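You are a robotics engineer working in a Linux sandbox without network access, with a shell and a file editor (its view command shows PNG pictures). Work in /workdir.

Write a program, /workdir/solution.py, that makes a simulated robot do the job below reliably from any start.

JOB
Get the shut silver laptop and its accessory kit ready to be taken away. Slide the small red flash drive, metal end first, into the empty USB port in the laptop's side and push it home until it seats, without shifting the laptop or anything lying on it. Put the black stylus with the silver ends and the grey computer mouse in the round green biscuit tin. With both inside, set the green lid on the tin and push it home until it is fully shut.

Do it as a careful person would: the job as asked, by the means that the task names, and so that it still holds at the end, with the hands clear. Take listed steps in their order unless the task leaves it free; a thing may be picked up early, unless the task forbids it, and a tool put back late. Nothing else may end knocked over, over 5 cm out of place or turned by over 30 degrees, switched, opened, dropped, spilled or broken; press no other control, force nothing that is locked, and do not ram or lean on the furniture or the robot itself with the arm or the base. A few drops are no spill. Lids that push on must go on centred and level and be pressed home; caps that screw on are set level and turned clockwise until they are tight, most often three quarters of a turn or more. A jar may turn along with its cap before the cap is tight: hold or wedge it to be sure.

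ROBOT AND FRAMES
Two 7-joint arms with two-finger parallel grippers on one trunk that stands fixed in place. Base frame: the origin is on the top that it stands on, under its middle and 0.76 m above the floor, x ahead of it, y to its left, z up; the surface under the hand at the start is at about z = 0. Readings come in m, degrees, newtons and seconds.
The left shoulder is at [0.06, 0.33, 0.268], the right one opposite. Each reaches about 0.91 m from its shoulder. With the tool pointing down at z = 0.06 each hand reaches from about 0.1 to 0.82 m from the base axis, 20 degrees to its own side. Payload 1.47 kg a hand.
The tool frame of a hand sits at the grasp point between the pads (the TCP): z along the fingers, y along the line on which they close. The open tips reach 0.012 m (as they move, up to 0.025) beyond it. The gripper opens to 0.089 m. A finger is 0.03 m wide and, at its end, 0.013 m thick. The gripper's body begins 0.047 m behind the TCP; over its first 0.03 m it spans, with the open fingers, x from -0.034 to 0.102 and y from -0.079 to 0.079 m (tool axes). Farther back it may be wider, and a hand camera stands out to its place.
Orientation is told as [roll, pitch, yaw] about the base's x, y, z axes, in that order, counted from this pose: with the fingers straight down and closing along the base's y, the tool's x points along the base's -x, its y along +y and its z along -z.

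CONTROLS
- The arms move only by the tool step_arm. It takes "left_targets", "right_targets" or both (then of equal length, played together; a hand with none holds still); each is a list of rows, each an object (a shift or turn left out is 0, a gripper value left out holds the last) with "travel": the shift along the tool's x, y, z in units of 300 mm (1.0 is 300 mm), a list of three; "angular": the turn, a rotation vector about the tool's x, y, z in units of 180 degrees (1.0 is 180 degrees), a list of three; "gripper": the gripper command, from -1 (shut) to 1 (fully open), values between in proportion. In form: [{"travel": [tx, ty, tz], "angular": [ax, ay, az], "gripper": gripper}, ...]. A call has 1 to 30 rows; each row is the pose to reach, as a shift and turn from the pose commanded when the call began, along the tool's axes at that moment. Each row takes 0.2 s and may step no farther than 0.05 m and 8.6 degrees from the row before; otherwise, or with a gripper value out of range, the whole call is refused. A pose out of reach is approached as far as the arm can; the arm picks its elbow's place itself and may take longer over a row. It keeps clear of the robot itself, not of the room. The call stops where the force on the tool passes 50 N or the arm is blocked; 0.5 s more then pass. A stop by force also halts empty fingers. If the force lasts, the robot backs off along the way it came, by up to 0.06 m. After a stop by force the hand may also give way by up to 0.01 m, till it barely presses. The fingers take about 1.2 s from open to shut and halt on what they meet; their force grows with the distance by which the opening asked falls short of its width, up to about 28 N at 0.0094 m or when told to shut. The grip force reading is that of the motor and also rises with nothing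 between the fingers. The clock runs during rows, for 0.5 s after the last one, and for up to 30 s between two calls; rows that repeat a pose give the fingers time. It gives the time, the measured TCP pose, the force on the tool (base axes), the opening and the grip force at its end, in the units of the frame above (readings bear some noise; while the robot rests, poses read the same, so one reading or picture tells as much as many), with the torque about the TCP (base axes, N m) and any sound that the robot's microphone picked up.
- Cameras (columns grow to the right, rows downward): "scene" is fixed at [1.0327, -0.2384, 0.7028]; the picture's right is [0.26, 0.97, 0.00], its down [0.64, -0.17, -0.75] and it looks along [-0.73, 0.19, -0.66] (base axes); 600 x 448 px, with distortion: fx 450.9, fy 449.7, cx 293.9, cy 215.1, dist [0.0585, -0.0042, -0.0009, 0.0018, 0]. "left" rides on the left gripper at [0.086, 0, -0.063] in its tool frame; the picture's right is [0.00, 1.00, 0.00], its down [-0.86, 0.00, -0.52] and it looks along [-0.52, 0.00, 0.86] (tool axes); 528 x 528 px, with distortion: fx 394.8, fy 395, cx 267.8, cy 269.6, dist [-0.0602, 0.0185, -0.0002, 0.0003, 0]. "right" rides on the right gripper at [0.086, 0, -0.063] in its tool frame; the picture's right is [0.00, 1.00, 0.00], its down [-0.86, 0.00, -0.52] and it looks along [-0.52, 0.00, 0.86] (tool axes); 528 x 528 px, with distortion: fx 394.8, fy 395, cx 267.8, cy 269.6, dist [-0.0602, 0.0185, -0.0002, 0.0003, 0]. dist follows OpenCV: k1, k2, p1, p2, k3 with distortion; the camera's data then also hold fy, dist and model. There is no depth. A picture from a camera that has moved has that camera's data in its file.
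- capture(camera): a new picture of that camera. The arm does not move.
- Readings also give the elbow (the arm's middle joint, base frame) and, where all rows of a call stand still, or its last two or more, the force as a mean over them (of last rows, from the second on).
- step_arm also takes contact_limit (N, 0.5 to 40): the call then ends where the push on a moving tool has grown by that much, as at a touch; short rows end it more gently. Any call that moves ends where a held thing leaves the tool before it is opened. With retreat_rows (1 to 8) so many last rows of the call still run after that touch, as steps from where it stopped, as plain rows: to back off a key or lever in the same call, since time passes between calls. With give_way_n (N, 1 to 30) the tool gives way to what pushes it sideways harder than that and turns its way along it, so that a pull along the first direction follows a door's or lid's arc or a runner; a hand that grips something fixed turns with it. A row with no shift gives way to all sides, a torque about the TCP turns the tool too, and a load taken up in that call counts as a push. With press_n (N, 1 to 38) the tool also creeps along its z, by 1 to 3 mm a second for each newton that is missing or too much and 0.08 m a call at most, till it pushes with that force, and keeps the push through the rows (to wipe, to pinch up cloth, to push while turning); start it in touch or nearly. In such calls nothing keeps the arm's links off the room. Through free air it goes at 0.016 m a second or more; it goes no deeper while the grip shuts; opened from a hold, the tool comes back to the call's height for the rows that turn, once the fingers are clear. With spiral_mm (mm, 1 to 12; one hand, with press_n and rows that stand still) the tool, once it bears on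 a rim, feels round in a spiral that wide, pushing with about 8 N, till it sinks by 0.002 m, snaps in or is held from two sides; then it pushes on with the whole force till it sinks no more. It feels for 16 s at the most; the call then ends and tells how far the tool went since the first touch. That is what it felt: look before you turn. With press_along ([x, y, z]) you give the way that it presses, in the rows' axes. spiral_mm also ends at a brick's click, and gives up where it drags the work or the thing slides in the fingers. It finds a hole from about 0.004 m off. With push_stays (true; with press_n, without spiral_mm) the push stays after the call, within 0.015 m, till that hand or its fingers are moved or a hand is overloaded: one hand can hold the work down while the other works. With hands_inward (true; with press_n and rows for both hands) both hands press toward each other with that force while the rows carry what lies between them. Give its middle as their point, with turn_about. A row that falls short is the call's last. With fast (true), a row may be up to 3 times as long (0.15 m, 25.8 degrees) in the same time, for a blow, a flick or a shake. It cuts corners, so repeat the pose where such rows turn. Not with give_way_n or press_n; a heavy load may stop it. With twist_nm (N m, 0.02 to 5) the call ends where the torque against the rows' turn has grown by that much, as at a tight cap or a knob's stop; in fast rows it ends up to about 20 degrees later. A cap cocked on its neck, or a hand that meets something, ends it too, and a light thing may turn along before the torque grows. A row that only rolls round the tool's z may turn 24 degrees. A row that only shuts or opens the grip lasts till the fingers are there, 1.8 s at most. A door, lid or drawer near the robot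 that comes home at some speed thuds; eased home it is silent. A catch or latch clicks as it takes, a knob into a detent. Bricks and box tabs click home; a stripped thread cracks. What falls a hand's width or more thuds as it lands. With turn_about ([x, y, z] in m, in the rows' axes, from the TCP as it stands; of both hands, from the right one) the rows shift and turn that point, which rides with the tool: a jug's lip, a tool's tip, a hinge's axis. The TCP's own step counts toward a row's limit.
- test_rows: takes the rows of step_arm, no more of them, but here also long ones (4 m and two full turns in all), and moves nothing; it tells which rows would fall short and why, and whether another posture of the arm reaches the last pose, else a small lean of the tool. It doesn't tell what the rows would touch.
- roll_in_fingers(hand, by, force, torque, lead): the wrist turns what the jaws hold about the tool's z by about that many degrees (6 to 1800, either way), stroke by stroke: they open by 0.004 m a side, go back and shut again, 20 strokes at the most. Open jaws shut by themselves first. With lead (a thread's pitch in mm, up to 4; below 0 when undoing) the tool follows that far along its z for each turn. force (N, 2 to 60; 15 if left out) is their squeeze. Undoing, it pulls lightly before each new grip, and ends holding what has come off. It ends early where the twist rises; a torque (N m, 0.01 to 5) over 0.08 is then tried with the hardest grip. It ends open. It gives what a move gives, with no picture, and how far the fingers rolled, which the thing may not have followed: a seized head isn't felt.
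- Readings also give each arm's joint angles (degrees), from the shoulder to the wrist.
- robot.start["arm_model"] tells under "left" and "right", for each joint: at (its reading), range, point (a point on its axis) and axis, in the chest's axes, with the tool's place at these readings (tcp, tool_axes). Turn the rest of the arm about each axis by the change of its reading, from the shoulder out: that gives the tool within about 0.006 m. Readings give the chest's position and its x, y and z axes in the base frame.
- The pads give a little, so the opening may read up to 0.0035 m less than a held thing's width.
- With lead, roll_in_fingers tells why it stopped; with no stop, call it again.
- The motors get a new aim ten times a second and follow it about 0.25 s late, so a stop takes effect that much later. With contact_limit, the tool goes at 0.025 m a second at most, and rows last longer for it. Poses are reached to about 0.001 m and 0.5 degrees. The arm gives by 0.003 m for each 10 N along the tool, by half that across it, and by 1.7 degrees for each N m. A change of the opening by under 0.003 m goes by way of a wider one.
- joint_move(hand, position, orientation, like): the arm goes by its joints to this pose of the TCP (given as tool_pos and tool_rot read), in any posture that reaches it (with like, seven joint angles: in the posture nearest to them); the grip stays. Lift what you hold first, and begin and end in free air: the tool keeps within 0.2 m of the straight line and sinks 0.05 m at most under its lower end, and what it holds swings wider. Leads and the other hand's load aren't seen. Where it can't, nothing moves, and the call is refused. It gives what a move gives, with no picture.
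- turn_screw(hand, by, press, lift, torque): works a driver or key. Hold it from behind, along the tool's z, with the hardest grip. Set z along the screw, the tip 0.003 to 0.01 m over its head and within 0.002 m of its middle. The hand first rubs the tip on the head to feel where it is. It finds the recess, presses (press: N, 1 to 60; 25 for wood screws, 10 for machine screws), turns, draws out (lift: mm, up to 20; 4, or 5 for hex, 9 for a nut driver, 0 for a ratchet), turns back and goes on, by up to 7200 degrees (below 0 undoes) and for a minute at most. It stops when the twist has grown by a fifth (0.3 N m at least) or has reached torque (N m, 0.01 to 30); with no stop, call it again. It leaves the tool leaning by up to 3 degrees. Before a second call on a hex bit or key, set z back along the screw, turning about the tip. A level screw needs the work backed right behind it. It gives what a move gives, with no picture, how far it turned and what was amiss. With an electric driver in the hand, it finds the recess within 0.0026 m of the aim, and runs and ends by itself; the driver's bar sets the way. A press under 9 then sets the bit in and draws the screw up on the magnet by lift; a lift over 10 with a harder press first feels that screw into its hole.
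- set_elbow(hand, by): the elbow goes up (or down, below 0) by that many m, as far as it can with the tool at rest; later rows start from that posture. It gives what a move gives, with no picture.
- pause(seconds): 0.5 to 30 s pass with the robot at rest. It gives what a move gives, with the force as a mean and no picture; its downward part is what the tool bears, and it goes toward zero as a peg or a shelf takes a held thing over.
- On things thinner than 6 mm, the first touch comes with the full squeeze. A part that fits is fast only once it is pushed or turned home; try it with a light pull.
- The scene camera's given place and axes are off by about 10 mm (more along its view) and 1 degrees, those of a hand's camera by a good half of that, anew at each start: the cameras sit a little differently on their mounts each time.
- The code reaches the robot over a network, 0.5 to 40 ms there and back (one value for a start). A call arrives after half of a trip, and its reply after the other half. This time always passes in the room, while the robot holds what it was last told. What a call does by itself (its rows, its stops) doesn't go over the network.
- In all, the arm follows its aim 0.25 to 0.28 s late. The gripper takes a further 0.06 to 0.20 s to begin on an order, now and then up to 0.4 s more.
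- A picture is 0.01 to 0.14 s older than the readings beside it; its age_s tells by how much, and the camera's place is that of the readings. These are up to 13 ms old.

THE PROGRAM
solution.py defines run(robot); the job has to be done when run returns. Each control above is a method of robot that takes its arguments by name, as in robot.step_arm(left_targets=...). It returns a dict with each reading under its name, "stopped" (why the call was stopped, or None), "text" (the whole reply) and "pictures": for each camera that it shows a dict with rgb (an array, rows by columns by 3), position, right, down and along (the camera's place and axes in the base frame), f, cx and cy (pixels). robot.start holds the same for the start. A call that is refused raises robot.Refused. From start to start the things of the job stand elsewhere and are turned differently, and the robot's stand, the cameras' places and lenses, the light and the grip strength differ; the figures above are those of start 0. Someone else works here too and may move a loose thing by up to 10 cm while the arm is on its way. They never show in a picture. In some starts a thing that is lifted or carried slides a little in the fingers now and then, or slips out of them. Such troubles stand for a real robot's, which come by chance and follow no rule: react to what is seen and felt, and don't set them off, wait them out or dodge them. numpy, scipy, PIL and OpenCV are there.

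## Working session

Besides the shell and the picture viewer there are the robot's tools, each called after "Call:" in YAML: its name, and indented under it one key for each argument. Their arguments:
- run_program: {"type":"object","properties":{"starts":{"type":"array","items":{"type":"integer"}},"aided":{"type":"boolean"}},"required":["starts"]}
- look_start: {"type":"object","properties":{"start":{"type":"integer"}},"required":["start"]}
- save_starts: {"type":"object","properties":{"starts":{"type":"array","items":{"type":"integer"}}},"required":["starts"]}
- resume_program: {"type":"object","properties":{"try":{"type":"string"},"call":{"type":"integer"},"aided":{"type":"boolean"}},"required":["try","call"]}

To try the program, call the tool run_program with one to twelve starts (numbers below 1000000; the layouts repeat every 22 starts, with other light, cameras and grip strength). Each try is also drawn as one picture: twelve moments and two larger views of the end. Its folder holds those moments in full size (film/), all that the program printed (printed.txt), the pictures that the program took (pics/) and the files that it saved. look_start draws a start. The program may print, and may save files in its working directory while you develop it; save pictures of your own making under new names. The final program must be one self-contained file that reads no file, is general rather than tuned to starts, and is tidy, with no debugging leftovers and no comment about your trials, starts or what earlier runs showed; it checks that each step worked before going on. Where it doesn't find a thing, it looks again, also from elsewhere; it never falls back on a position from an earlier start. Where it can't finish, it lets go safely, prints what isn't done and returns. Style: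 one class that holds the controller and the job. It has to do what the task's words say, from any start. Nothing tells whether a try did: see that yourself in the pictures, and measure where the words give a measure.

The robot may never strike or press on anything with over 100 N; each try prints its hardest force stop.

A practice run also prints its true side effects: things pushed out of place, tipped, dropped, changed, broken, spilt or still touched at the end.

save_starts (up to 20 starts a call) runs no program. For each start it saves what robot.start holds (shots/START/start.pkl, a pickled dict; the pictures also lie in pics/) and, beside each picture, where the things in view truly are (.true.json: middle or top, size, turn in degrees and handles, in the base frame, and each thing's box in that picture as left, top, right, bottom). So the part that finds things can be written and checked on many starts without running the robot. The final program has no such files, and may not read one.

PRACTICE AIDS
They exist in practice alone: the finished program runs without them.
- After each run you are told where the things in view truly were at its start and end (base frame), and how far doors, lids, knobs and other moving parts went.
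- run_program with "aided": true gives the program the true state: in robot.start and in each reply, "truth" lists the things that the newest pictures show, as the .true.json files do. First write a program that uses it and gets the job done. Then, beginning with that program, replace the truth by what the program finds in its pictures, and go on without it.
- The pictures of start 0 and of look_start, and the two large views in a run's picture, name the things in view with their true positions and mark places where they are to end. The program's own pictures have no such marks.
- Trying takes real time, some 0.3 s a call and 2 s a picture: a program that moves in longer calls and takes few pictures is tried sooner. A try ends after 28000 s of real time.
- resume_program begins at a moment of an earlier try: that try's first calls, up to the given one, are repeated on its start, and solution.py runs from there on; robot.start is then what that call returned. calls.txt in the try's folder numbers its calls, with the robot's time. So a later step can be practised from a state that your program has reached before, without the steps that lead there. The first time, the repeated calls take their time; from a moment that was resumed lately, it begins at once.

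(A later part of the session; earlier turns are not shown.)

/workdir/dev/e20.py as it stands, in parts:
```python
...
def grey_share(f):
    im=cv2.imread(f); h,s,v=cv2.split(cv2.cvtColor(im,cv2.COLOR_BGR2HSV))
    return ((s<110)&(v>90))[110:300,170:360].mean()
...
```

Call:
run_program:
  starts: [1122,1123,1124,1125,1126,1127,1128,1129,1130,1131,1132,1133]

```text
start 1122: the program ran to its end; ended at 290 s after 183 calls; force stops 0; side effects: none; picture: runs/048_start1122/film.png
truly, at the start (base frame, m): stylus middle [0.601, -0.249, 0.005], turned -160.0 degrees; tin top [0.293, -0.083, 0.004], turned -11.0 degrees; computer mouse middle [0.079, -0.16, 0.019], turned 124.0 degrees; biscuit tin middle [0.293, -0.083, 0.043], turned -11.0 degrees; kitchen scale tare button middle [0.503, 0.035, 0.06], slid to -0.0 (shut 0.0, open 0.002); kitchen scale middle [0.589, 0.09, 0.053], turned -90.0 degrees; laptop lid middle [0.548, 0.05, 0.014], turned to -0.0 degrees (shut 0.0, open 105.0); notebook middle [0.59, 0.09, 0.037], turned 0.0 degrees; lid middle [0.28, 0.21, 0.017], turned -90.0 degrees; laptop middle [0.55, 0.05, 0.007], turned -85.0 degrees; notebook middle [0.59, 0.09, 0.025], turned 0.0 degrees; memory card middle [0.342, -0.415, 0.001], turned -20.0 degrees; flash drive middle [0.486, -0.22, 0.004], turned -90.0 degrees; mug middle [0.48, -0.51, 0.053], turned 115.0 degrees; memory card middle [0.625, -0.102, 0.009], turned 5.0 degrees; stylus middle [0.262, -0.51, 0.005], turned -82.0 degrees
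truly, at the end (base frame, m): biscuit tin middle [0.293, -0.084, 0.043], turned -11.0 degrees; memory card middle [0.625, -0.102, 0.009], turned 5.0 degrees; flash drive middle [0.653, -0.118, 0.009], turned 5.0 degrees; kitchen scale tare button middle [0.503, 0.035, 0.06], slid to -0.0 (shut 0.0, open 0.002); kitchen scale middle [0.589, 0.09, 0.053], turned -90.0 degrees; laptop lid middle [0.548, 0.05, 0.014], turned to -0.0 degrees (shut 0.0, open 105.0); notebook middle [0.59, 0.09, 0.037], turned 0.0 degrees; laptop middle [0.55, 0.05, 0.007], turned -85.0 degrees; notebook middle [0.59, 0.09, 0.025], turned 0.0 degrees; pencil middle [0.669, -0.444, 0.089], turned -9.0 degrees; marker pen middle [0.697, -0.433, 0.072], turned 37.0 degrees; lid middle [0.293, -0.084, 0.087], turned -90.0 degrees; stylus stand middle [0.575, -0.41, 0.025], turned -90.0 degrees; pencil middle [0.732, -0.455, 0.089], turned 170.0 degrees; pen middle [0.683, -0.472, 0.075], turned 49.0 degrees; pen pot middle [0.7, -0.45, 0.049], turned -70.0 degrees
truly, parts that move: kitchen scale tare button slides from 0 (shut) to 2 (open) mm: -0 at the start, -0 to -0 on the way, -0 at the end; laptop lid turns from 0 (shut) to 105 (open) degrees: -0 at the start, -0 to -0 on the way, -0 at the end; kitchen timer dial turns from 0 (shut) to 355 (open) degrees: 0 at the start, 0 to 0 on the way, 0 at the end
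The drive is plugged in, and the tin is shut with the stylus and the mouse inside.

start 1123: the program ran to its end; ended at 302 s after 189 calls; force stops 0; side effects: none; picture: runs/048_start1123/film.png
truly, at the start (base frame, m): stylus middle [0.42, -0.522, 0.005], turned -180.0 degrees; tin top [0.191, -0.124, 0.004], turned -167.0 degrees; computer mouse middle [0.165, -0.528, 0.019], turned -109.0 degrees; biscuit tin middle [0.191, -0.124, 0.043], turned -167.0 degrees; charging plug middle [0.45, 0.376, 0.004], turned -180.0 degrees; charging cord middle [0.373, 0.434, 0.002]; mug middle [0.48, -0.61, 0.053], turned 115.0 degrees; power bank middle [0.315, 0.57, 0.012], turned -90.0 degrees; memory card middle [0.342, -0.515, 0.001], turned -20.0 degrees; eraser middle [0.57, 0.61, 0.006], turned -65.0 degrees; pencil middle [0.669, -0.544, 0.089], turned -9.0 degrees; stylus stand middle [0.575, -0.51, 0.025], turned -90.0 degrees; flash drive middle [0.486, -0.32, 0.004], turned -90.0 degrees; blue cap middle [0.705, 0.471, 0.018], turned 2.0 degrees; coaster middle [0.488, -0.626, 0.003], turned -90.0 degrees; pen middle [0.683, -0.572, 0.075], turned 49.0 degrees
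truly, at the end (base frame, m): biscuit tin middle [0.192, -0.124, 0.043], turned -168.0 degrees; memory card middle [0.625, -0.202, 0.009], turned 5.0 degrees; flash drive middle [0.654, -0.218, 0.009], turned 5.0 degrees; kitchen scale tare button middle [0.503, -0.065, 0.06], slid to -0.0 (shut 0.0, open 0.002); kitchen scale middle [0.589, -0.01, 0.053], turned -90.0 degrees; laptop lid middle [0.548, -0.05, 0.014], turned to -0.0 degrees (shut 0.0, open 105.0); notebook middle [0.59, -0.01, 0.037], turned 0.0 degrees; folded glasses middle [0.228, 0.67, 0.021], turned -86.0 degrees; laptop middle [0.55, -0.05, 0.007], turned -85.0 degrees; notebook middle [0.59, -0.01, 0.025], turned 0.0 degrees; glasses case middle [0.28, 0.85, 0.02], turned -80.0 degrees; pencil middle [0.669, -0.544, 0.089], turned -9.0 degrees; pen middle [0.719, -0.528, 0.075], turned -132.0 degrees; marker pen middle [0.697, -0.533, 0.072], turned 37.0 degrees; stylus stand middle [0.575, -0.51, 0.025], turned -90.0 degrees; pencil middle [0.732, -0.555, 0.089], turned 170.0 degrees
truly, parts that move: kitchen scale tare button slides from 0 (shut) to 2 (open) mm: -0 at the start, -0 to -0 on the way, -0 at the end; laptop lid turns from 0 (shut) to 105 (open) degrees: -0 at the start, -0 to -0 on the way, -0 at the end
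The drive is plugged in, and the tin is shut with the stylus and the mouse inside.

start 1124: the program ran to its end; ended at 396 s after 241 calls; force stops 0; side effects: none; picture: runs/048_start1124/film.png
truly, at the start (base frame, m): stylus middle [0.438, -0.164, 0.005], turned 97.0 degrees; tin top [0.281, 0.082, 0.004], turned -87.0 degrees; computer mouse middle [0.087, -0.175, 0.019], turned 151.0 degrees; biscuit tin middle [0.281, 0.082, 0.043], turned -87.0 degrees; kitchen scale tare button middle [0.503, 0.235, 0.06], slid to -0.0 (shut 0.0, open 0.002); kitchen scale middle [0.589, 0.29, 0.053], turned -90.0 degrees; laptop lid middle [0.548, 0.25, 0.014], turned to -0.0 degrees (shut 0.0, open 105.0); notebook middle [0.59, 0.29, 0.037], turned 0.0 degrees; laptop middle [0.55, 0.25, 0.007], turned -85.0 degrees; notebook middle [0.59, 0.29, 0.025], turned 0.0 degrees; memory card middle [0.625, 0.098, 0.009], turned 5.0 degrees; flash drive middle [0.486, -0.02, 0.004], turned -90.0 degrees; memory card middle [0.342, -0.215, 0.001], turned -20.0 degrees; lid middle [0.28, 0.41, 0.017], turned -90.0 degrees; mug middle [0.48, -0.31, 0.053], turned 115.0 degrees; stylus stand middle [0.575, -0.21, 0.025], turned -90.0 degrees
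truly, at the end (base frame, m): biscuit tin middle [0.281, 0.081, 0.043], turned -87.0 degrees; memory card middle [0.625, 0.098, 0.009], turned 5.0 degrees; flash drive middle [0.654, 0.082, 0.009], turned 5.0 degrees; kitchen scale tare button middle [0.503, 0.235, 0.06], slid to -0.0 (shut 0.0, open 0.002); kitchen scale middle [0.589, 0.29, 0.053], turned -90.0 degrees; notebook middle [0.59, 0.29, 0.037], turned 0.0 degrees; laptop lid middle [0.548, 0.25, 0.014], turned to -0.0 degrees (shut 0.0, open 105.0); laptop middle [0.55, 0.25, 0.007], turned -85.0 degrees; notebook middle [0.59, 0.29, 0.025], turned 0.0 degrees; lid middle [0.281, 0.081, 0.088], turned -92.0 degrees; pencil middle [0.669, -0.244, 0.089], turned -9.0 degrees; pen middle [0.719, -0.228, 0.075], turned -132.0 degrees; marker pen middle [0.697, -0.233, 0.072], turned 37.0 degrees; stylus stand middle [0.575, -0.21, 0.025], turned -90.0 degrees; pencil middle [0.732, -0.255, 0.089], turned 170.0 degrees; pen middle [0.683, -0.272, 0.075], turned 49.0 degrees
truly, parts that move: kitchen scale tare button slides from 0 (shut) to 2 (open) mm: -0 at the start, -0 to -0 on the way, -0 at the end; laptop lid turns from 0 (shut) to 105 (open) degrees: -0 at the start, -0 to -0 on the way, -0 at the end; kitchen timer dial turns from 0 (shut) to 355 (open) degrees: 0 at the start, 0 to 0 on the way, 0 at the end
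The drive is plugged in, and the tin is shut with the stylus and the mouse inside.

start 1125: the program ran to its end; ended at 311 s after 206 calls; force stops 0; side effects: none; picture: runs/048_start1125/film.png
truly, at the start (base frame, m): stylus middle [0.544, 0.03, 0.005], turned 7.0 degrees; tin top [0.238, -0.015, 0.004], turned -93.0 degrees; computer mouse middle [0.154, -0.195, 0.019], turned 127.0 degrees; biscuit tin middle [0.238, -0.015, 0.043], turned -93.0 degrees; mug middle [0.48, -0.31, 0.053], turned 115.0 degrees; memory card middle [0.342, -0.215, 0.001], turned -20.0 degrees; stylus stand middle [0.575, -0.21, 0.025], turned -90.0 degrees; flash drive middle [0.486, -0.02, 0.004], turned -90.0 degrees; pencil middle [0.669, -0.244, 0.089], turned -9.0 degrees; coaster middle [0.487, -0.326, 0.003], turned -90.0 degrees; pen middle [0.683, -0.272, 0.075], turned 49.0 degrees; marker pen middle [0.697, -0.233, 0.072], turned 37.0 degrees; kitchen scale tare button middle [0.503, 0.235, 0.06], slid to -0.0 (shut 0.0, open 0.002); pen middle [0.719, -0.228, 0.075], turned -132.0 degrees; pen middle [0.709, -0.276, 0.075], turned 111.0 degrees; pencil middle [0.732, -0.255, 0.089], turned 170.0 degrees
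truly, at the end (base frame, m): biscuit tin middle [0.239, -0.015, 0.043], turned -93.0 degrees; memory card middle [0.625, 0.098, 0.009], turned 5.0 degrees; flash drive middle [0.654, 0.082, 0.009], turned 5.0 degrees; kitchen scale tare button middle [0.503, 0.235, 0.06], slid to -0.0 (shut 0.0, open 0.002); kitchen scale middle [0.589, 0.29, 0.053], turned -90.0 degrees; notebook middle [0.59, 0.29, 0.037], turned 0.0 degrees; laptop lid middle [0.548, 0.25, 0.014], turned to -0.0 degrees (shut 0.0, open 105.0); laptop middle [0.55, 0.25, 0.007], turned -85.0 degrees; notebook middle [0.59, 0.29, 0.025], turned 0.0 degrees; pencil middle [0.669, -0.244, 0.089], turned -9.0 degrees; pen middle [0.719, -0.228, 0.075], turned -132.0 degrees; marker pen middle [0.697, -0.233, 0.072], turned 37.0 degrees; stylus stand middle [0.575, -0.21, 0.025], turned -90.0 degrees; pen pot middle [0.7, -0.25, 0.049], turned -70.0 degrees; lid middle [0.239, -0.015, 0.087], turned -89.0 degrees
truly, parts that move: kitchen scale tare button slides from 0 (shut) to 2 (open) mm: -0 at the start, -0 to -0 on the way, -0 at the end; laptop lid turns from 0 (shut) to 105 (open) degrees: -0 at the start, -0 to -0 on the way, -0 at the end; kitchen timer dial turns from 0 (shut) to 355 (open) degrees: 0 at the start, 0 to 0 on the way, 0 at the end
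The drive is plugged in, and the tin is shut with the stylus and the mouse inside.

start 1126: the program ran to its end; ended at 526 s after 348 calls; force stops 0; side effects: none; picture: runs/048_start1126/film.png
truly, at the start (base frame, m): stylus middle [0.343, 0.005, 0.005], turned -88.0 degrees; tin top [0.208, -0.008, 0.004], turned 83.0 degrees; computer mouse middle [0.455, -0.281, 0.019], turned -98.0 degrees; biscuit tin middle [0.208, -0.008, 0.043], turned 83.0 degrees; flash drive middle [0.486, -0.12, 0.004], turned -90.0 degrees; memory card middle [0.342, -0.315, 0.001], turned -20.0 degrees; kitchen scale tare button middle [0.503, 0.135, 0.06], slid to -0.0 (shut 0.0, open 0.002); mug middle [0.48, -0.41, 0.053], turned 115.0 degrees; stylus stand middle [0.575, -0.31, 0.025], turned -90.0 degrees; pencil middle [0.669, -0.344, 0.089], turned -9.0 degrees; lid middle [0.28, 0.31, 0.017], turned -90.0 degrees; coaster middle [0.487, -0.426, 0.003], turned -90.0 degrees; kitchen scale middle [0.589, 0.19, 0.053], turned -90.0 degrees; pen middle [0.683, -0.372, 0.075], turned 49.0 degrees; marker pen middle [0.697, -0.333, 0.072], turned 37.0 degrees; laptop lid middle [0.548, 0.15, 0.014], turned to -0.0 degrees (shut 0.0, open 105.0)
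truly, at the end (base frame, m): biscuit tin middle [0.208, -0.008, 0.043], turned 83.0 degrees; memory card middle [0.625, -0.002, 0.009], turned 5.0 degrees; flash drive middle [0.654, -0.018, 0.009], turned 5.0 degrees; kitchen scale tare button middle [0.503, 0.135, 0.06], slid to -0.0 (shut 0.0, open 0.002); kitchen scale middle [0.589, 0.19, 0.053], turned -90.0 degrees; laptop lid middle [0.548, 0.15, 0.014], turned to -0.0 degrees (shut 0.0, open 105.0); notebook middle [0.59, 0.19, 0.037], turned 0.0 degrees; laptop middle [0.55, 0.15, 0.007], turned -85.0 degrees; notebook middle [0.59, 0.19, 0.025], turned 0.0 degrees; stylus stand middle [0.575, -0.31, 0.025], turned -90.0 degrees; pen pot middle [0.7, -0.35, 0.049], turned -70.0 degrees; charging cord middle [0.373, 0.634, 0.002]
truly, parts that move: kitchen scale tare button slides from 0 (shut) to 2 (open) mm: -0 at the start, -0 to -0 on the way, -0 at the end; laptop lid turns from 0 (shut) to 105 (open) degrees: -0 at the start, -0 to -0 on the way, -0 at the end; kitchen timer dial turns from 0 (shut) to 355 (open) degrees: 0 at the start, 0 to 0 on the way, 0 at the end
The drive is plugged in, and the tin is shut with the stylus and the mouse inside.

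start 1127: the program ran to its end; ended at 346 s after 217 calls; force stops 0; side effects: none; picture: runs/048_start1127/film.png
truly, at the start (base frame, m): stylus middle [0.162, -0.213, 0.005], turned -109.0 degrees; tin top [0.298, 0.012, 0.004], turned 174.0 degrees; computer mouse middle [0.373, -0.189, 0.019], turned -67.0 degrees; biscuit tin middle [0.298, 0.012, 0.043], turned 174.0 degrees; kitchen scale tare button middle [0.503, 0.135, 0.06], slid to -0.0 (shut 0.0, open 0.002); kitchen scale middle [0.589, 0.19, 0.053], turned -90.0 degrees; laptop lid middle [0.548, 0.15, 0.014], turned to -0.0 degrees (shut 0.0, open 105.0); notebook middle [0.59, 0.19, 0.037], turned 0.0 degrees; lid middle [0.28, 0.31, 0.017], turned -90.0 degrees; memory card middle [0.342, -0.315, 0.001], turned -20.0 degrees; laptop middle [0.55, 0.15, 0.007], turned -85.0 degrees; notebook middle [0.59, 0.19, 0.025], turned 0.0 degrees; flash drive middle [0.486, -0.12, 0.004], turned -90.0 degrees; mug middle [0.48, -0.41, 0.053], turned 115.0 degrees; stylus middle [0.262, -0.41, 0.005], turned -82.0 degrees; memory card middle [0.625, -0.002, 0.009], turned 5.0 degrees
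truly, at the end (base frame, m): biscuit tin middle [0.298, 0.012, 0.043], turned 174.0 degrees; memory card middle [0.625, -0.002, 0.009], turned 5.0 degrees; flash drive middle [0.654, -0.018, 0.009], turned 5.0 degrees; kitchen scale tare button middle [0.503, 0.135, 0.06], slid to -0.0 (shut 0.0, open 0.002); kitchen scale middle [0.589, 0.19, 0.053], turned -90.0 degrees; laptop lid middle [0.548, 0.15, 0.014], turned to -0.0 degrees (shut 0.0, open 105.0); notebook middle [0.59, 0.19, 0.037], turned 0.0 degrees; laptop middle [0.55, 0.15, 0.007], turned -85.0 degrees; notebook middle [0.59, 0.19, 0.025], turned 0.0 degrees; lid middle [0.298, 0.012, 0.088], turned -90.0 degrees; stylus stand middle [0.575, -0.31, 0.025], turned -90.0 degrees; pen pot middle [0.7, -0.35, 0.049], turned -70.0 degrees; charging cord middle [0.373, 0.634, 0.002]
truly, parts that move: kitchen scale tare button slides from 0 (shut) to 2 (open) mm: -0 at the start, -0 to -0 on the way, -0 at the end; laptop lid turns from 0 (shut) to 105 (open) degrees: -0 at the start, -0 to -0 on the way, -0 at the end; kitchen timer dial turns from 0 (shut) to 355 (open) degrees: 0 at the start, 0 to 0 on the way, 0 at the end
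The drive is plugged in, and the tin is shut with the stylus and the mouse inside.

start 1128: the program ran to its end; ended at 306 s after 193 calls; force stops 0; side effects: none; picture: runs/048_start1128/film.png
truly, at the start (base frame, m): stylus middle [0.576, -0.01, 0.005], turned -29.0 degrees; tin top [0.278, 0.163, 0.004], turned -90.0 degrees; computer mouse middle [0.169, -0.222, 0.019], turned -21.0 degrees; biscuit tin middle [0.278, 0.163, 0.043], turned -90.0 degrees; kitchen scale tare button middle [0.503, 0.335, 0.06], slid to -0.0 (shut 0.0, open 0.002); kitchen scale middle [0.589, 0.39, 0.053], turned -90.0 degrees; memory card middle [0.342, -0.115, 0.001], turned -20.0 degrees; laptop lid middle [0.548, 0.35, 0.014], turned to -0.0 degrees (shut 0.0, open 105.0); notebook middle [0.59, 0.39, 0.037], turned 0.0 degrees; mug middle [0.48, -0.21, 0.053], turned 115.0 degrees; flash drive middle [0.486, 0.08, 0.004], turned -90.0 degrees; notebook middle [0.59, 0.39, 0.025], turned 0.0 degrees; laptop middle [0.55, 0.35, 0.007], turned -85.0 degrees; lid middle [0.28, 0.51, 0.017], turned -90.0 degrees; stylus stand middle [0.575, -0.11, 0.025], turned -90.0 degrees; pencil middle [0.669, -0.144, 0.089], turned -9.0 degrees
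truly, at the end (base frame, m): biscuit tin middle [0.278, 0.161, 0.043], turned -90.0 degrees; memory card middle [0.625, 0.198, 0.009], turned 5.0 degrees; flash drive middle [0.654, 0.182, 0.009], turned 5.0 degrees; kitchen scale tare button middle [0.503, 0.335, 0.06], slid to -0.0 (shut 0.0, open 0.002); kitchen scale middle [0.589, 0.39, 0.053], turned -90.0 degrees; notebook middle [0.59, 0.39, 0.037], turned 0.0 degrees; laptop lid middle [0.548, 0.35, 0.014], turned to -0.0 degrees (shut 0.0, open 105.0); laptop middle [0.55, 0.35, 0.007], turned -85.0 degrees; notebook middle [0.59, 0.39, 0.025], turned 0.0 degrees; lid middle [0.278, 0.161, 0.088], turned -90.0 degrees; pencil middle [0.669, -0.144, 0.089], turned -9.0 degrees; pen middle [0.719, -0.128, 0.075], turned -132.0 degrees; marker pen middle [0.697, -0.133, 0.072], turned 37.0 degrees; stylus stand middle [0.575, -0.11, 0.025], turned -90.0 degrees; pen middle [0.683, -0.172, 0.075], turned 49.0 degrees; pen pot middle [0.7, -0.15, 0.049], turned -70.0 degrees
truly, parts that move: kitchen scale tare button slides from 0 (shut) to 2 (open) mm: -0 at the start, -0 to -0 on the way, -0 at the end; laptop lid turns from 0 (shut) to 105 (open) degrees: -0 at the start, -0 to -0 on the way, -0 at the end; kitchen timer dial turns from 0 (shut) to 355 (open) degrees: 0 at the start, 0 to 0 on the way, 0 at the end
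The drive is plugged in, and the tin is shut with the stylus and the mouse inside.

start 1129: the program ran to its end; ended at 606 s after 422 calls; force stops 0; side effects: none; picture: runs/048_start1129/film.png
truly, at the start (base frame, m): stylus middle [0.523, -0.151, 0.005], turned -39.0 degrees; tin top [0.24, 0.078, 0.004], turned 101.0 degrees; computer mouse middle [0.032, -0.205, 0.019], turned 70.0 degrees; biscuit tin middle [0.24, 0.078, 0.043], turned 101.0 degrees; kitchen scale tare button middle [0.453, 0.185, 0.06], slid to -0.0 (shut 0.0, open 0.002); kitchen scale middle [0.539, 0.24, 0.053], turned -90.0 degrees; notebook middle [0.54, 0.24, 0.037], turned 0.0 degrees; laptop lid middle [0.498, 0.2, 0.014], turned to -0.0 degrees (shut 0.0, open 105.0); notebook middle [0.54, 0.24, 0.025], turned 0.0 degrees; laptop middle [0.5, 0.2, 0.007], turned -85.0 degrees; flash drive middle [0.436, -0.07, 0.004], turned -90.0 degrees; memory card middle [0.575, 0.048, 0.009], turned 5.0 degrees; memory card middle [0.292, -0.265, 0.001], turned -20.0 degrees; stylus stand middle [0.525, -0.26, 0.025], turned -90.0 degrees; mug middle [0.43, -0.36, 0.053], turned 115.0 degrees; pencil middle [0.619, -0.294, 0.089], turned -9.0 degrees
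truly, at the end (base frame, m): biscuit tin middle [0.24, 0.078, 0.043], turned 101.0 degrees; memory card middle [0.575, 0.048, 0.009], turned 5.0 degrees; flash drive middle [0.604, 0.032, 0.009], turned 5.0 degrees; kitchen scale tare button middle [0.453, 0.185, 0.06], slid to -0.0 (shut 0.0, open 0.002); kitchen scale middle [0.539, 0.24, 0.053], turned -90.0 degrees; notebook middle [0.54, 0.24, 0.037], turned 0.0 degrees; laptop lid middle [0.498, 0.2, 0.014], turned to -0.0 degrees (shut 0.0, open 105.0); laptop middle [0.5, 0.2, 0.007], turned -85.0 degrees; notebook middle [0.54, 0.24, 0.025], turned 0.0 degrees; lid middle [0.24, 0.078, 0.087], turned -86.0 degrees; pencil middle [0.619, -0.294, 0.089], turned -9.0 degrees; pen middle [0.669, -0.278, 0.075], turned -132.0 degrees; marker pen middle [0.647, -0.283, 0.072], turned 37.0 degrees; stylus stand middle [0.525, -0.26, 0.025], turned -90.0 degrees; pen middle [0.633, -0.322, 0.075], turned 49.0 degrees; pen pot middle [0.65, -0.299, 0.049], turned -70.0 degrees
truly, parts that move: kitchen scale tare button slides from 0 (shut) to 2 (open) mm: -0 at the start, -0 to -0 on the way, -0 at the end; laptop lid turns from 0 (shut) to 105 (open) degrees: -0 at the start, -0 to -0 on the way, -0 at the end; kitchen timer dial turns from 0 (shut) to 355 (open) degrees: 0 at the start, 0 to 0 on the way, 0 at the end
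The drive is plugged in, and the tin is shut with the stylus and the mouse inside.

start 1130: the program ran to its end; ended at 338 s after 221 calls; force stops 0; side effects: none; picture: runs/048_start1130/film.png
truly, at the start (base frame, m): stylus middle [0.64, -0.207, 0.005], turned 19.0 degrees; tin top [0.212, 0.019, 0.004], turned 166.0 degrees; computer mouse middle [0.198, -0.255, 0.019], turned -29.0 degrees; biscuit tin middle [0.212, 0.019, 0.043], turned 166.0 degrees; kitchen scale tare button middle [0.503, 0.085, 0.06], slid to -0.0 (shut 0.0, open 0.002); kitchen scale middle [0.589, 0.14, 0.053], turned -90.0 degrees; notebook middle [0.59, 0.14, 0.037], turned 0.0 degrees; laptop lid middle [0.548, 0.1, 0.014], turned to -0.0 degrees (shut 0.0, open 105.0); notebook middle [0.59, 0.14, 0.025], turned 0.0 degrees; laptop middle [0.55, 0.1, 0.007], turned -85.0 degrees; memory card middle [0.342, -0.365, 0.001], turned -20.0 degrees; flash drive middle [0.486, -0.17, 0.004], turned -90.0 degrees; lid middle [0.28, 0.26, 0.017], turned -90.0 degrees; mug middle [0.48, -0.46, 0.053], turned 115.0 degrees; stylus stand middle [0.575, -0.36, 0.025], turned -90.0 degrees; stylus middle [0.262, -0.46, 0.005], turned -82.0 degrees
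truly, at the end (base frame, m): biscuit tin middle [0.211, 0.019, 0.043], turned 166.0 degrees; memory card middle [0.625, -0.052, 0.009], turned 5.0 degrees; flash drive middle [0.654, -0.068, 0.009], turned 5.0 degrees; kitchen scale tare button middle [0.503, 0.085, 0.06], slid to -0.0 (shut 0.0, open 0.002); kitchen scale middle [0.589, 0.14, 0.053], turned -90.0 degrees; laptop lid middle [0.548, 0.1, 0.014], turned to -0.0 degrees (shut 0.0, open 105.0); notebook middle [0.59, 0.14, 0.037], turned 0.0 degrees; laptop middle [0.55, 0.1, 0.007], turned -85.0 degrees; notebook middle [0.59, 0.14, 0.025], turned 0.0 degrees; pencil middle [0.669, -0.394, 0.089], turned -9.0 degrees; pen middle [0.719, -0.378, 0.075], turned -132.0 degrees; marker pen middle [0.697, -0.383, 0.072], turned 37.0 degrees; power bank middle [0.315, 0.72, 0.012], turned -90.0 degrees; stylus stand middle [0.575, -0.36, 0.025], turned -90.0 degrees; pencil middle [0.732, -0.405, 0.089], turned 170.0 degrees; pen middle [0.683, -0.422, 0.075], turned 49.0 degrees
truly, parts that move: kitchen scale tare button slides from 0 (shut) to 2 (open) mm: -0 at the start, -0 to -0 on the way, -0 at the end; laptop lid turns from 0 (shut) to 105 (open) degrees: -0 at the start, -0 to -0 on the way, -0 at the end; kitchen timer dial turns from 0 (shut) to 355 (open) degrees: 0 at the start, 0 to 0 on the way, 0 at the end
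The drive is plugged in, and the tin is shut with the stylus and the mouse inside.

start 1131: the program ran to its end; ended at 338 s after 213 calls; force stops 0; side effects: none; picture: runs/048_start1131/film.png
truly, at the start (base frame, m): stylus middle [0.576, -0.193, 0.005], turned -48.0 degrees; tin top [0.204, 0.061, 0.004], turned -114.0 degrees; computer mouse middle [0.073, -0.194, 0.019], turned 179.0 degrees; biscuit tin middle [0.204, 0.061, 0.043], turned -114.0 degrees; flash drive middle [0.436, -0.12, 0.004], turned -90.0 degrees; kitchen scale tare button middle [0.453, 0.135, 0.06], slid to -0.0 (shut 0.0, open 0.002); stylus stand middle [0.525, -0.31, 0.025], turned -90.0 degrees; mug middle [0.43, -0.41, 0.053], turned 115.0 degrees; pencil middle [0.619, -0.344, 0.089], turned -9.0 degrees; memory card middle [0.292, -0.315, 0.001], turned -20.0 degrees; pen middle [0.633, -0.372, 0.075], turned 49.0 degrees; marker pen middle [0.647, -0.333, 0.072], turned 37.0 degrees; kitchen scale middle [0.539, 0.19, 0.053], turned -90.0 degrees; coaster middle [0.437, -0.426, 0.003], turned -90.0 degrees; pen middle [0.669, -0.328, 0.075], turned -132.0 degrees; laptop lid middle [0.498, 0.15, 0.014], turned to -0.0 degrees (shut 0.0, open 105.0)
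truly, at the end (base frame, m): biscuit tin middle [0.203, 0.063, 0.043], turned -114.0 degrees; flash drive middle [0.604, -0.018, 0.009], turned 5.0 degrees; memory card middle [0.575, -0.002, 0.009], turned 5.0 degrees; kitchen scale tare button middle [0.453, 0.135, 0.06], slid to -0.0 (shut 0.0, open 0.002); kitchen scale middle [0.539, 0.19, 0.053], turned -90.0 degrees; laptop lid middle [0.498, 0.15, 0.014], turned to -0.0 degrees (shut 0.0, open 105.0); notebook middle [0.54, 0.19, 0.037], turned 0.0 degrees; laptop middle [0.5, 0.15, 0.007], turned -85.0 degrees; notebook middle [0.54, 0.19, 0.025], turned 0.0 degrees; pencil middle [0.619, -0.344, 0.089], turned -9.0 degrees; pen middle [0.669, -0.328, 0.075], turned -132.0 degrees; marker pen middle [0.647, -0.333, 0.072], turned 37.0 degrees; pencil middle [0.682, -0.355, 0.089], turned 170.0 degrees; stylus stand middle [0.525, -0.31, 0.025], turned -90.0 degrees; pen middle [0.633, -0.372, 0.075], turned 49.0 degrees; pen middle [0.659, -0.376, 0.075], turned 111.0 degrees
truly, parts that move: kitchen scale tare button slides from 0 (shut) to 2 (open) mm: -0 at the start, -0 to -0 on the way, -0 at the end; laptop lid turns from 0 (shut) to 105 (open) degrees: -0 at the start, -0 to -0 on the way, -0 at the end; kitchen timer dial turns from 0 (shut) to 355 (open) degrees: 0 at the start, 0 to 0 on the way, 0 at the end
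The drive is plugged in, and the tin is shut with the stylus and the mouse inside.

start 1132: the program ran to its end; ended at 305 s after 189 calls; force stops 0; side effects: none; picture: runs/048_start1132/film.png
truly, at the start (base frame, m): stylus middle [0.399, -0.213, 0.005], turned -11.0 degrees; tin top [0.18, -0.001, 0.004], turned -87.0 degrees; computer mouse middle [0.072, -0.189, 0.019], turned 112.0 degrees; biscuit tin middle [0.18, -0.001, 0.043], turned -87.0 degrees; kitchen scale tare button middle [0.503, 0.135, 0.06], slid to -0.0 (shut 0.0, open 0.002); kitchen scale middle [0.589, 0.19, 0.053], turned -90.0 degrees; memory card middle [0.342, -0.315, 0.001], turned -20.0 degrees; laptop lid middle [0.548, 0.15, 0.014], turned to -0.0 degrees (shut 0.0, open 105.0); flash drive middle [0.486, -0.12, 0.004], turned -90.0 degrees; notebook middle [0.59, 0.19, 0.037], turned 0.0 degrees; laptop middle [0.55, 0.15, 0.007], turned -85.0 degrees; notebook middle [0.59, 0.19, 0.025], turned 0.0 degrees; lid middle [0.28, 0.31, 0.017], turned -90.0 degrees; mug middle [0.48, -0.41, 0.053], turned 115.0 degrees; stylus middle [0.262, -0.41, 0.005], turned -82.0 degrees; stylus stand middle [0.575, -0.31, 0.025], turned -90.0 degrees
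truly, at the end (base frame, m): biscuit tin middle [0.179, -0.002, 0.043], turned -86.0 degrees; memory card middle [0.625, -0.002, 0.009], turned 5.0 degrees; flash drive middle [0.653, -0.018, 0.009], turned 5.0 degrees; kitchen scale tare button middle [0.503, 0.135, 0.06], slid to -0.0 (shut 0.0, open 0.002); kitchen scale middle [0.589, 0.19, 0.053], turned -90.0 degrees; folded glasses middle [0.228, 0.87, 0.021], turned -86.0 degrees; laptop lid middle [0.548, 0.15, 0.014], turned to -0.0 degrees (shut 0.0, open 105.0); notebook middle [0.59, 0.19, 0.037], turned 0.0 degrees; laptop middle [0.55, 0.15, 0.007], turned -85.0 degrees; notebook middle [0.59, 0.19, 0.025], turned 0.0 degrees; pencil middle [0.669, -0.344, 0.089], turned -9.0 degrees; marker pen middle [0.697, -0.333, 0.072], turned 37.0 degrees; power bank middle [0.315, 0.77, 0.012], turned -90.0 degrees; stylus stand middle [0.575, -0.31, 0.025], turned -90.0 degrees; pen pot middle [0.7, -0.35, 0.049], turned -70.0 degrees; charging cord middle [0.373, 0.634, 0.002]
truly, parts that move: kitchen scale tare button slides from 0 (shut) to 2 (open) mm: -0 at the start, -0 to -0 on the way, -0 at the end; laptop lid turns from 0 (shut) to 105 (open) degrees: -0 at the start, -0 to -0 on the way, -0 at the end; kitchen timer dial turns from 0 (shut) to 355 (open) degrees: 0 at the start, 0 to 0 on the way, 0 at the end
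The drive is plugged in, and the tin is shut with the stylus and the mouse inside.

start 1133: the program ran to its end; ended at 299 s after 191 calls; force stops 0; side effects: none; picture: runs/048_start1133/film.png
truly, at the start (base frame, m): stylus middle [0.472, -0.045, 0.005], turned -41.0 degrees; tin top [0.257, 0.177, 0.004], turned 174.0 degrees; computer mouse middle [0.102, -0.176, 0.019], turned -108.0 degrees; biscuit tin middle [0.257, 0.177, 0.043], turned 174.0 degrees; kitchen scale tare button middle [0.503, 0.335, 0.06], slid to -0.0 (shut 0.0, open 0.002); flash drive middle [0.486, 0.08, 0.004], turned -90.0 degrees; pencil middle [0.669, -0.144, 0.089], turned -9.0 degrees; kitchen scale middle [0.589, 0.39, 0.053], turned -90.0 degrees; stylus stand middle [0.575, -0.11, 0.025], turned -90.0 degrees; lid middle [0.28, 0.51, 0.017], turned -90.0 degrees; laptop lid middle [0.548, 0.35, 0.014], turned to -0.0 degrees (shut 0.0, open 105.0); notebook middle [0.59, 0.39, 0.037], turned 0.0 degrees; mug middle [0.48, -0.21, 0.053], turned 115.0 degrees; memory card middle [0.342, -0.115, 0.001], turned -20.0 degrees; marker pen middle [0.697, -0.133, 0.072], turned 37.0 degrees; pen middle [0.683, -0.172, 0.075], turned 49.0 degrees
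truly, at the end (base frame, m): biscuit tin middle [0.258, 0.177, 0.043], turned 174.0 degrees; memory card middle [0.625, 0.198, 0.009], turned 5.0 degrees; flash drive middle [0.654, 0.182, 0.009], turned 5.0 degrees; kitchen scale tare button middle [0.503, 0.335, 0.06], slid to -0.0 (shut 0.0, open 0.002); kitchen scale middle [0.589, 0.39, 0.053], turned -90.0 degrees; notebook middle [0.59, 0.39, 0.037], turned 0.0 degrees; laptop lid middle [0.548, 0.35, 0.014], turned to -0.0 degrees (shut 0.0, open 105.0); laptop middle [0.55, 0.35, 0.007], turned -85.0 degrees; notebook middle [0.59, 0.39, 0.025], turned 0.0 degrees; pencil middle [0.669, -0.144, 0.089], turned -9.0 degrees; pen middle [0.719, -0.128, 0.075], turned -132.0 degrees; marker pen middle [0.697, -0.133, 0.072], turned 37.0 degrees; lid middle [0.258, 0.177, 0.088], turned -90.0 degrees; stylus stand middle [0.575, -0.11, 0.025], turned -90.0 degrees; pencil middle [0.732, -0.155, 0.089], turned 170.0 degrees; pen middle [0.683, -0.172, 0.075], turned 49.0 degrees
truly, parts that move: kitchen scale tare button slides from 0 (shut) to 2 (open) mm: -0 at the start, -0 to -0 on the way, -0 at the end; laptop lid turns from 0 (shut) to 105 (open) degrees: -0 at the start, -0 to -0 on the way, -0 at the end; kitchen timer dial turns from 0 (shut) to 355 (open) degrees: 0 at the start, 0 to 0 on the way, 0 at the end
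The drive is plugged in, and the tin is shut with the stylus and the mouse inside.
```

```bash
cd /workdir; cat dev/lg3.sh; sh dev/lg3.sh runs/048_* | cut -c1-170; cat dev/e20.py; python3 dev/e20.py 'runs/048_*'
```

```text
# only what is unusual
for d in "$@"; do echo "== $d $(grep -c '\] approach' $d/log.txt) approaches"; grep -e 'left the tool' -e 'set down' -e 'False \[' -e 'False None' -e TROUBLE -e Error -e 'lid pushed' -e 'lid pressed' -e 'draw clear' -e 'in tin [a-z]* 0\.[0-8]' -e 'out of reach' -e blocked -e 'passed' $d/log.txt | sed 's/  */ /g; s/stopped in row [0-9]* ([a-z]* hand): //; s/\(\.[0-9]\{4\}\)[0-9]*/\1/g; s/; the commanded pose is now the//' | cut -c1-110; done
== runs/048_start1122 4 approaches
[268] lid pushed [-0. -0.0001 0. 0. 0.3 0. ] True
[273] lid pressed -0.0001
== runs/048_start1123 4 approaches
[278] lid pushed [ 0.0003 -0.0007 0.0002 0.1 -0. -0. ] True
[284] lid pressed 0.0007
== runs/048_start1124 6 approaches
[119] set down drive True 0.0149
[264] stop left [ 0.1017 -0.163 0.1634 61.4 34.5 0. ] the held thing left the tool None
[264] set down mouse False 0.0
[276] in tin mouse 0.52 [ 0.031 0.034 144. ]
[369] lid pushed [ 0.0005 0.0006 0.0032 0. 0.2 -0.2 ] True
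[374] lid pressed 0.0005
== runs/048_start1125 5 approaches
[116] set down drive True 0.015
[290] lid pushed [ 0.0011 -0.0005 0.0037 0. -0.1 0.6 ] True
[296] lid pressed -0.0004
== runs/048_start1126 7 approaches
[125] set down drive True 0.0148
[208] stop left [ 0.1921 0.0274 0.0555 61. 13.1 -12.1 ] the held thing left the tool None
[302] stop left [ 0.2922 0.2735 0.1749 -180. 0.1 0.3 ] the held thing left the tool None
[302] set down lid False 0.0
[399] stop left [ 0.3011 0.2208 0.1721 179.9 -0.1 0.2 ] the held thing left the tool None
[399] set down lid False 0.0
[502] lid pushed [ 0.0006 -0.0004 0.0035 0.4 -0.1 0.4 ] True
[508] lid pressed 0.0004
== runs/048_start1127 5 approaches
[129] set down drive True 0.015
[324] lid pushed [ 0.0009 -0.0003 -0.0002 -0.1 0. -0.1 ] True
[329] lid pressed 0.0005
== runs/048_start1128 4 approaches
[275] lid pushed [ 0.0008 -0.0004 0. -0.1 -0.2 -0.1 ] True
[280] lid pressed 0.0004
== runs/048_start1129 8 approaches
[113] set down drive True 0.0151
[381] draw clear [0.0213 0.0038]
[385] stop left [ 0.2699 0.3344 0.1743 -180. -11.8 0.1 ] the held thing left the tool None
[385] set down lid False 0.0
[474] draw clear [0.0006 0.0001]
[478] stop left [ 0.2865 0.3062 0.1766 -180. -12.2 0.5 ] the held thing left the tool None
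[478] set down lid False 0.0
[578] lid pushed [ 0.0004 -0.0005 0.0023 -0.2 -0.2 0.1 ] True
[584] lid pressed -0.0004
== runs/048_start1130 5 approaches
[128] set down drive True 0.0146
[317] lid pushed [ 0.0008 -0.0016 -0. -0. 0.1 -0. ] True
[322] lid pressed 0.0004
== runs/048_start1131 5 approaches
[129] set down drive True 0.0148
[254] draw clear [0.0012 0.0134]
[303] draw clear [ 0.0221 -0.0027]
[316] lid pushed [ 0.0009 -0.0004 0.0001 0. -0.2 0. ] True
[322] lid pressed 0.0002
== runs/048_start1132 4 approaches
[279] lid pushed [0.0001 0.0003 0.0003 0.1 0. 0. ] True
[285] lid pressed 0.0001
== runs/048_start1133 4 approaches
[270] lid pushed [-0. -0.0007 0.0001 -0.1 0. 0. ] True
[276] lid pressed 0.0004
# the last view into the open tin, and the end of each try
import sys,glob,json,cv2,numpy as np
def grey_share(f):
    im=cv2.imread(f); h,s,v=cv2.split(cv2.cvtColor(im,cv2.COLOR_BGR2HSV))
    return ((s<110)&(v>90))[110:300,170:360].mean()
a,b=[],[]
for d in sorted(glob.glob(sys.argv[1])):
    fs=[f for f in sorted(glob.glob(d+'/pics/*.png')) if 'scene' not in f]
    f=next(f for f in fs[-4::-1] if grey_share(f)>0.75)
    im=cv2.imread(f)[50:370,104:424].copy(); cv2.putText(im,d[-4:]+' '+f.split('/')[-1][:3],(4,16),0,0.55,(0,255,255),2); a.append(im)
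    im=cv2.imread(sorted(glob.glob(d+'/film/*.png'))[-1]); im=cv2.resize(im,(480,358),interpolation=cv2.INTER_AREA); cv2.putText(im,d[-4:],(4,16),0,0.55,(0,255,255),2); b.append(im)
for ims,out in ((a,'m.png'),(b,'m2.png')):
    while len(ims)%4: ims.append(np.zeros_like(ims[0]))
    cv2.imwrite('/workdir/dev/'+out,np.vstack([np.hstack(ims[i:i+4]) for i in range(0,len(ims),4)]))
```

View /workdir/dev/m.png

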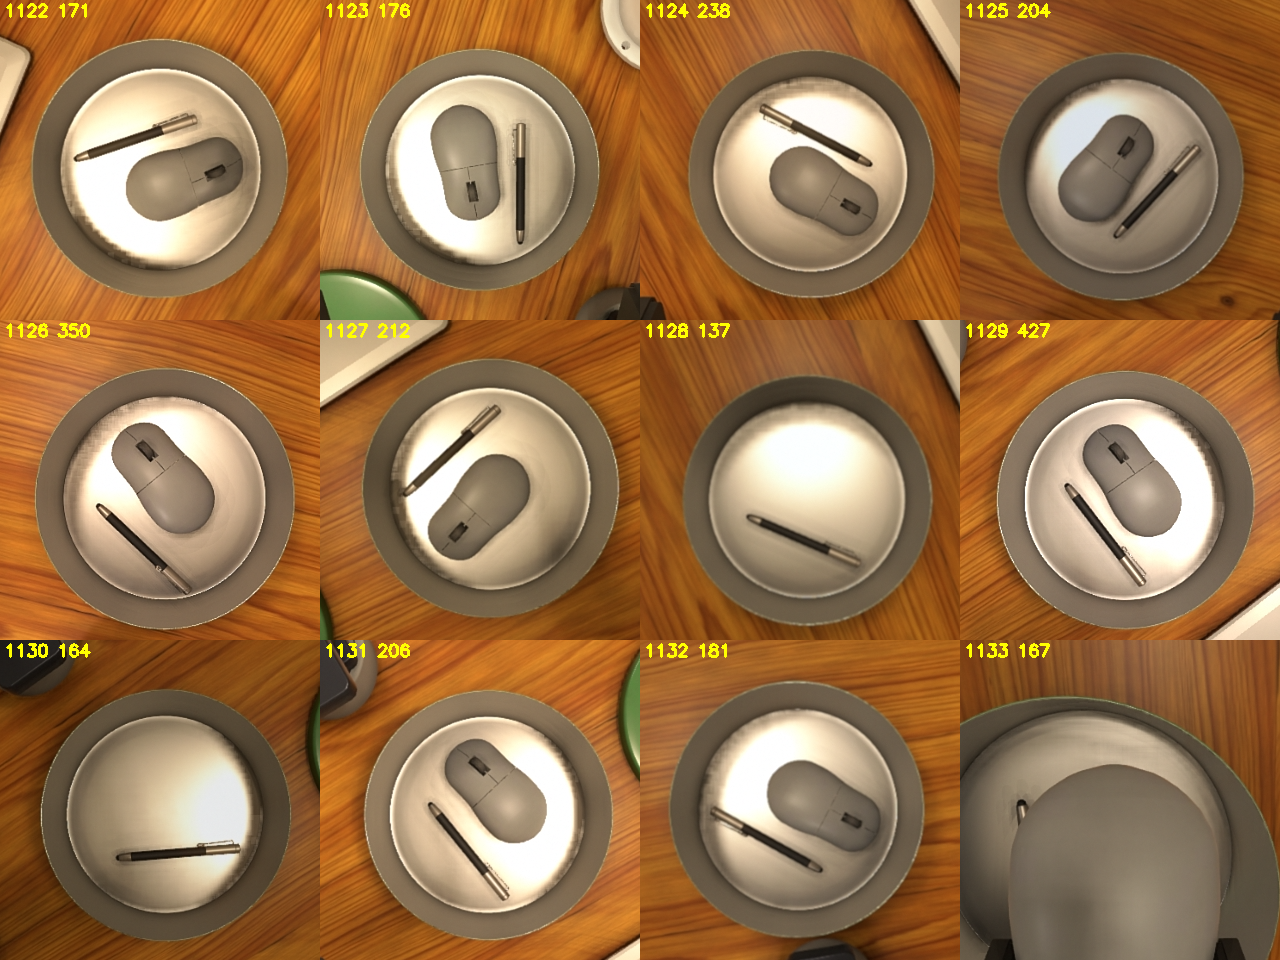

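```bash
cd /workdir; grep -h -e 'fallen' runs/048_*/log.txt; sed -n '/\[19[0-9]\]/,/\[23[0-9]\]/p' runs/048_start1126/log.txt | cut -c1-160; sed -n '/\[2[0-9][0-9]\]/,/\[37[0-9]\]/p' runs/048_start1129/log.txt | cut -c1-160 | head -40
```

```text
[358]   fallen lid -0.9751250340912381 [0.2786 0.3109 0.0006 0.0049 0.0431] 49
[453]   fallen lid -0.9707651599449972 [ 0.2829  0.2987 -0.0004  0.0157  0.0541] 50
[440]   fallen lid -0.9830364982358699 [0.2502 0.3663 0.0011 0.0138 0.0453] 42
[533]   fallen lid -0.9830483195664927 [0.2522 0.3647 0.0017 0.0092 0.0427] 48
[195]   locate stylus True [ 0.3409  0.0039 91.8458] 0.79/0.81 0.79/0.81
[195]  descend stylus shift [-0.4659 -0.6959 -0.      0.3384  0.      0.    ]
[197]  closed stylus 0.0088 [ 0.3433  0.0503  0.0316 91.5    24.7    -7.    ]
[197] berth stylus 0.52 (np.float64(-0.1428772318890619), array([  0.1932,   0.0276,   0.0562, 421.5   ,  13.    , -12.    ]))
[202]   locate tin True [ 0.2083 -0.0077  0.    ] 0.49/0.57 0.62/0.57
[208]   stop left [  0.1921   0.0274   0.0555  61.      13.1    -12.1   ] stopped in row 6 (left hand): the held thing left the tool; the commanded pose is now 
[208]  lowered -0.0007318741399887849 0.0
[217]   locate tin True [ 0.2082 -0.0078 -0.0001] 0.98/1.00 0.98/1.00
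[217] in tin stylus 0.98 [-0.046  0.008 64.   ]
[226]   locate mouse True [  0.4541  -0.2827 170.278 ] 0.93/0.90 0.93/0.91
[230] approach mouse right (0, 0, 12, 0) (np.float64(0.06), np.float64(0.7), np.float64(0.162), 0) [ 24. -26. -14. 137. -12.  57.  27.]
[209]   locate tin True [ 0.2389  0.0784 -0.0001] 0.99/1.00 0.99/1.00
[209] in tin stylus 1.0 [ 0.014 -0.033  4.   ]
[222]   locate mouse True [  0.0327  -0.2036 157.9697] 0.94/0.90 0.94/0.90
[234] approach mouse right (0.012, 0, 25, 0) (np.float64(1.88), np.float64(6.4), np.float64(0.18), np.float64(0.021)) [118. -53.   8. 150.  -8. 103. 143.]
[236]   locate mouse True [  0.0324  -0.2043 157.0149] 0.94/0.89 0.94/0.89
[236]  descend mouse shift [-0.1878 -0.4568 -0.     -0.9547  0.      0.    ]
[242]   stop right [  0.0167  -0.1972   0.0341 157.1     25.2      0.    ] stopped in row 4 (right hand): the force on the tool changed by as much as was asked;
[243]   stop right [  0.0158  -0.1975   0.0334 157.1     25.2      0.1   ] stopped in row 3 (right hand): the force on the tool changed by as much as was asked;
[301]   locate tin True [ 0.2387  0.0783 -0.    ] 0.99/1.00 0.99/1.00
[311]   locate mouse True [  0.0907  -0.1674 165.8425] 0.95/0.91
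[322] approach mouse right (-0.012, 180, 35, 0) (np.float64(1.49), np.float64(1.1), np.float64(0.1), np.float64(0.016)) [  33.  -52.   -1.  153.   25.  103. -13
[325]   locate mouse True [  0.0902  -0.1675 163.3158] 0.95/0.88 0.95/0.88
[325]  descend mouse shift [-0.6879 -0.8808  0.     -2.5267  0.      0.    ]
[333]   locate mouse True [  0.0891  -0.1686 160.9263] 0.66/0.85 0.66/0.87
[333]  descend mouse shift [-1.3256 -1.7744  0.     -2.3895  0.      0.    ]
[335]  closed mouse 0.0633 [  0.1078  -0.1729   0.0282 -16.8     34.9     -0.3   ]
[335] berth mouse 0.88 (np.float64(1.887534974557978), array([ 0.2342,  0.0934,  0.0579, -1.8   , 13.    , -0.3   ]))
[340]   locate tin True [0.2393 0.078  0.0001] 0.49/0.75 0.62/0.75
[346]  lowered -0.0008130618618396729 0.0624
[354]   locate tin True [ 0.2388  0.0781 -0.    ] 0.99/1.00 0.99/1.00
[354] in tin mouse 0.98 [-0.012  0.017  4.   ]
[366]   locate lid True [ 0.2302  0.3606 -0.0001] 0.89/1.00 0.89/1.00
[371] approach lid left (0, 180, -12, 0) (np.float64(0.3), np.float64(0.0), np.float64(0.125), 0) [ -8. -52.   0. 148.  -2.  95.  -8.]
```

```bash
cd /workdir; python3 - <<'E'
s=open('dev/e20.py').read()
s=s.replace("grey_share(f)>0.75)","grey_share(f)>0.5)").replace("((s<110)&(v>90))","((s<125)&(v>60))")
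open('dev/e20.py','w').write(s)
E
python3 dev/e20.py 'runs/048_*'
```

```text
(no output)
```

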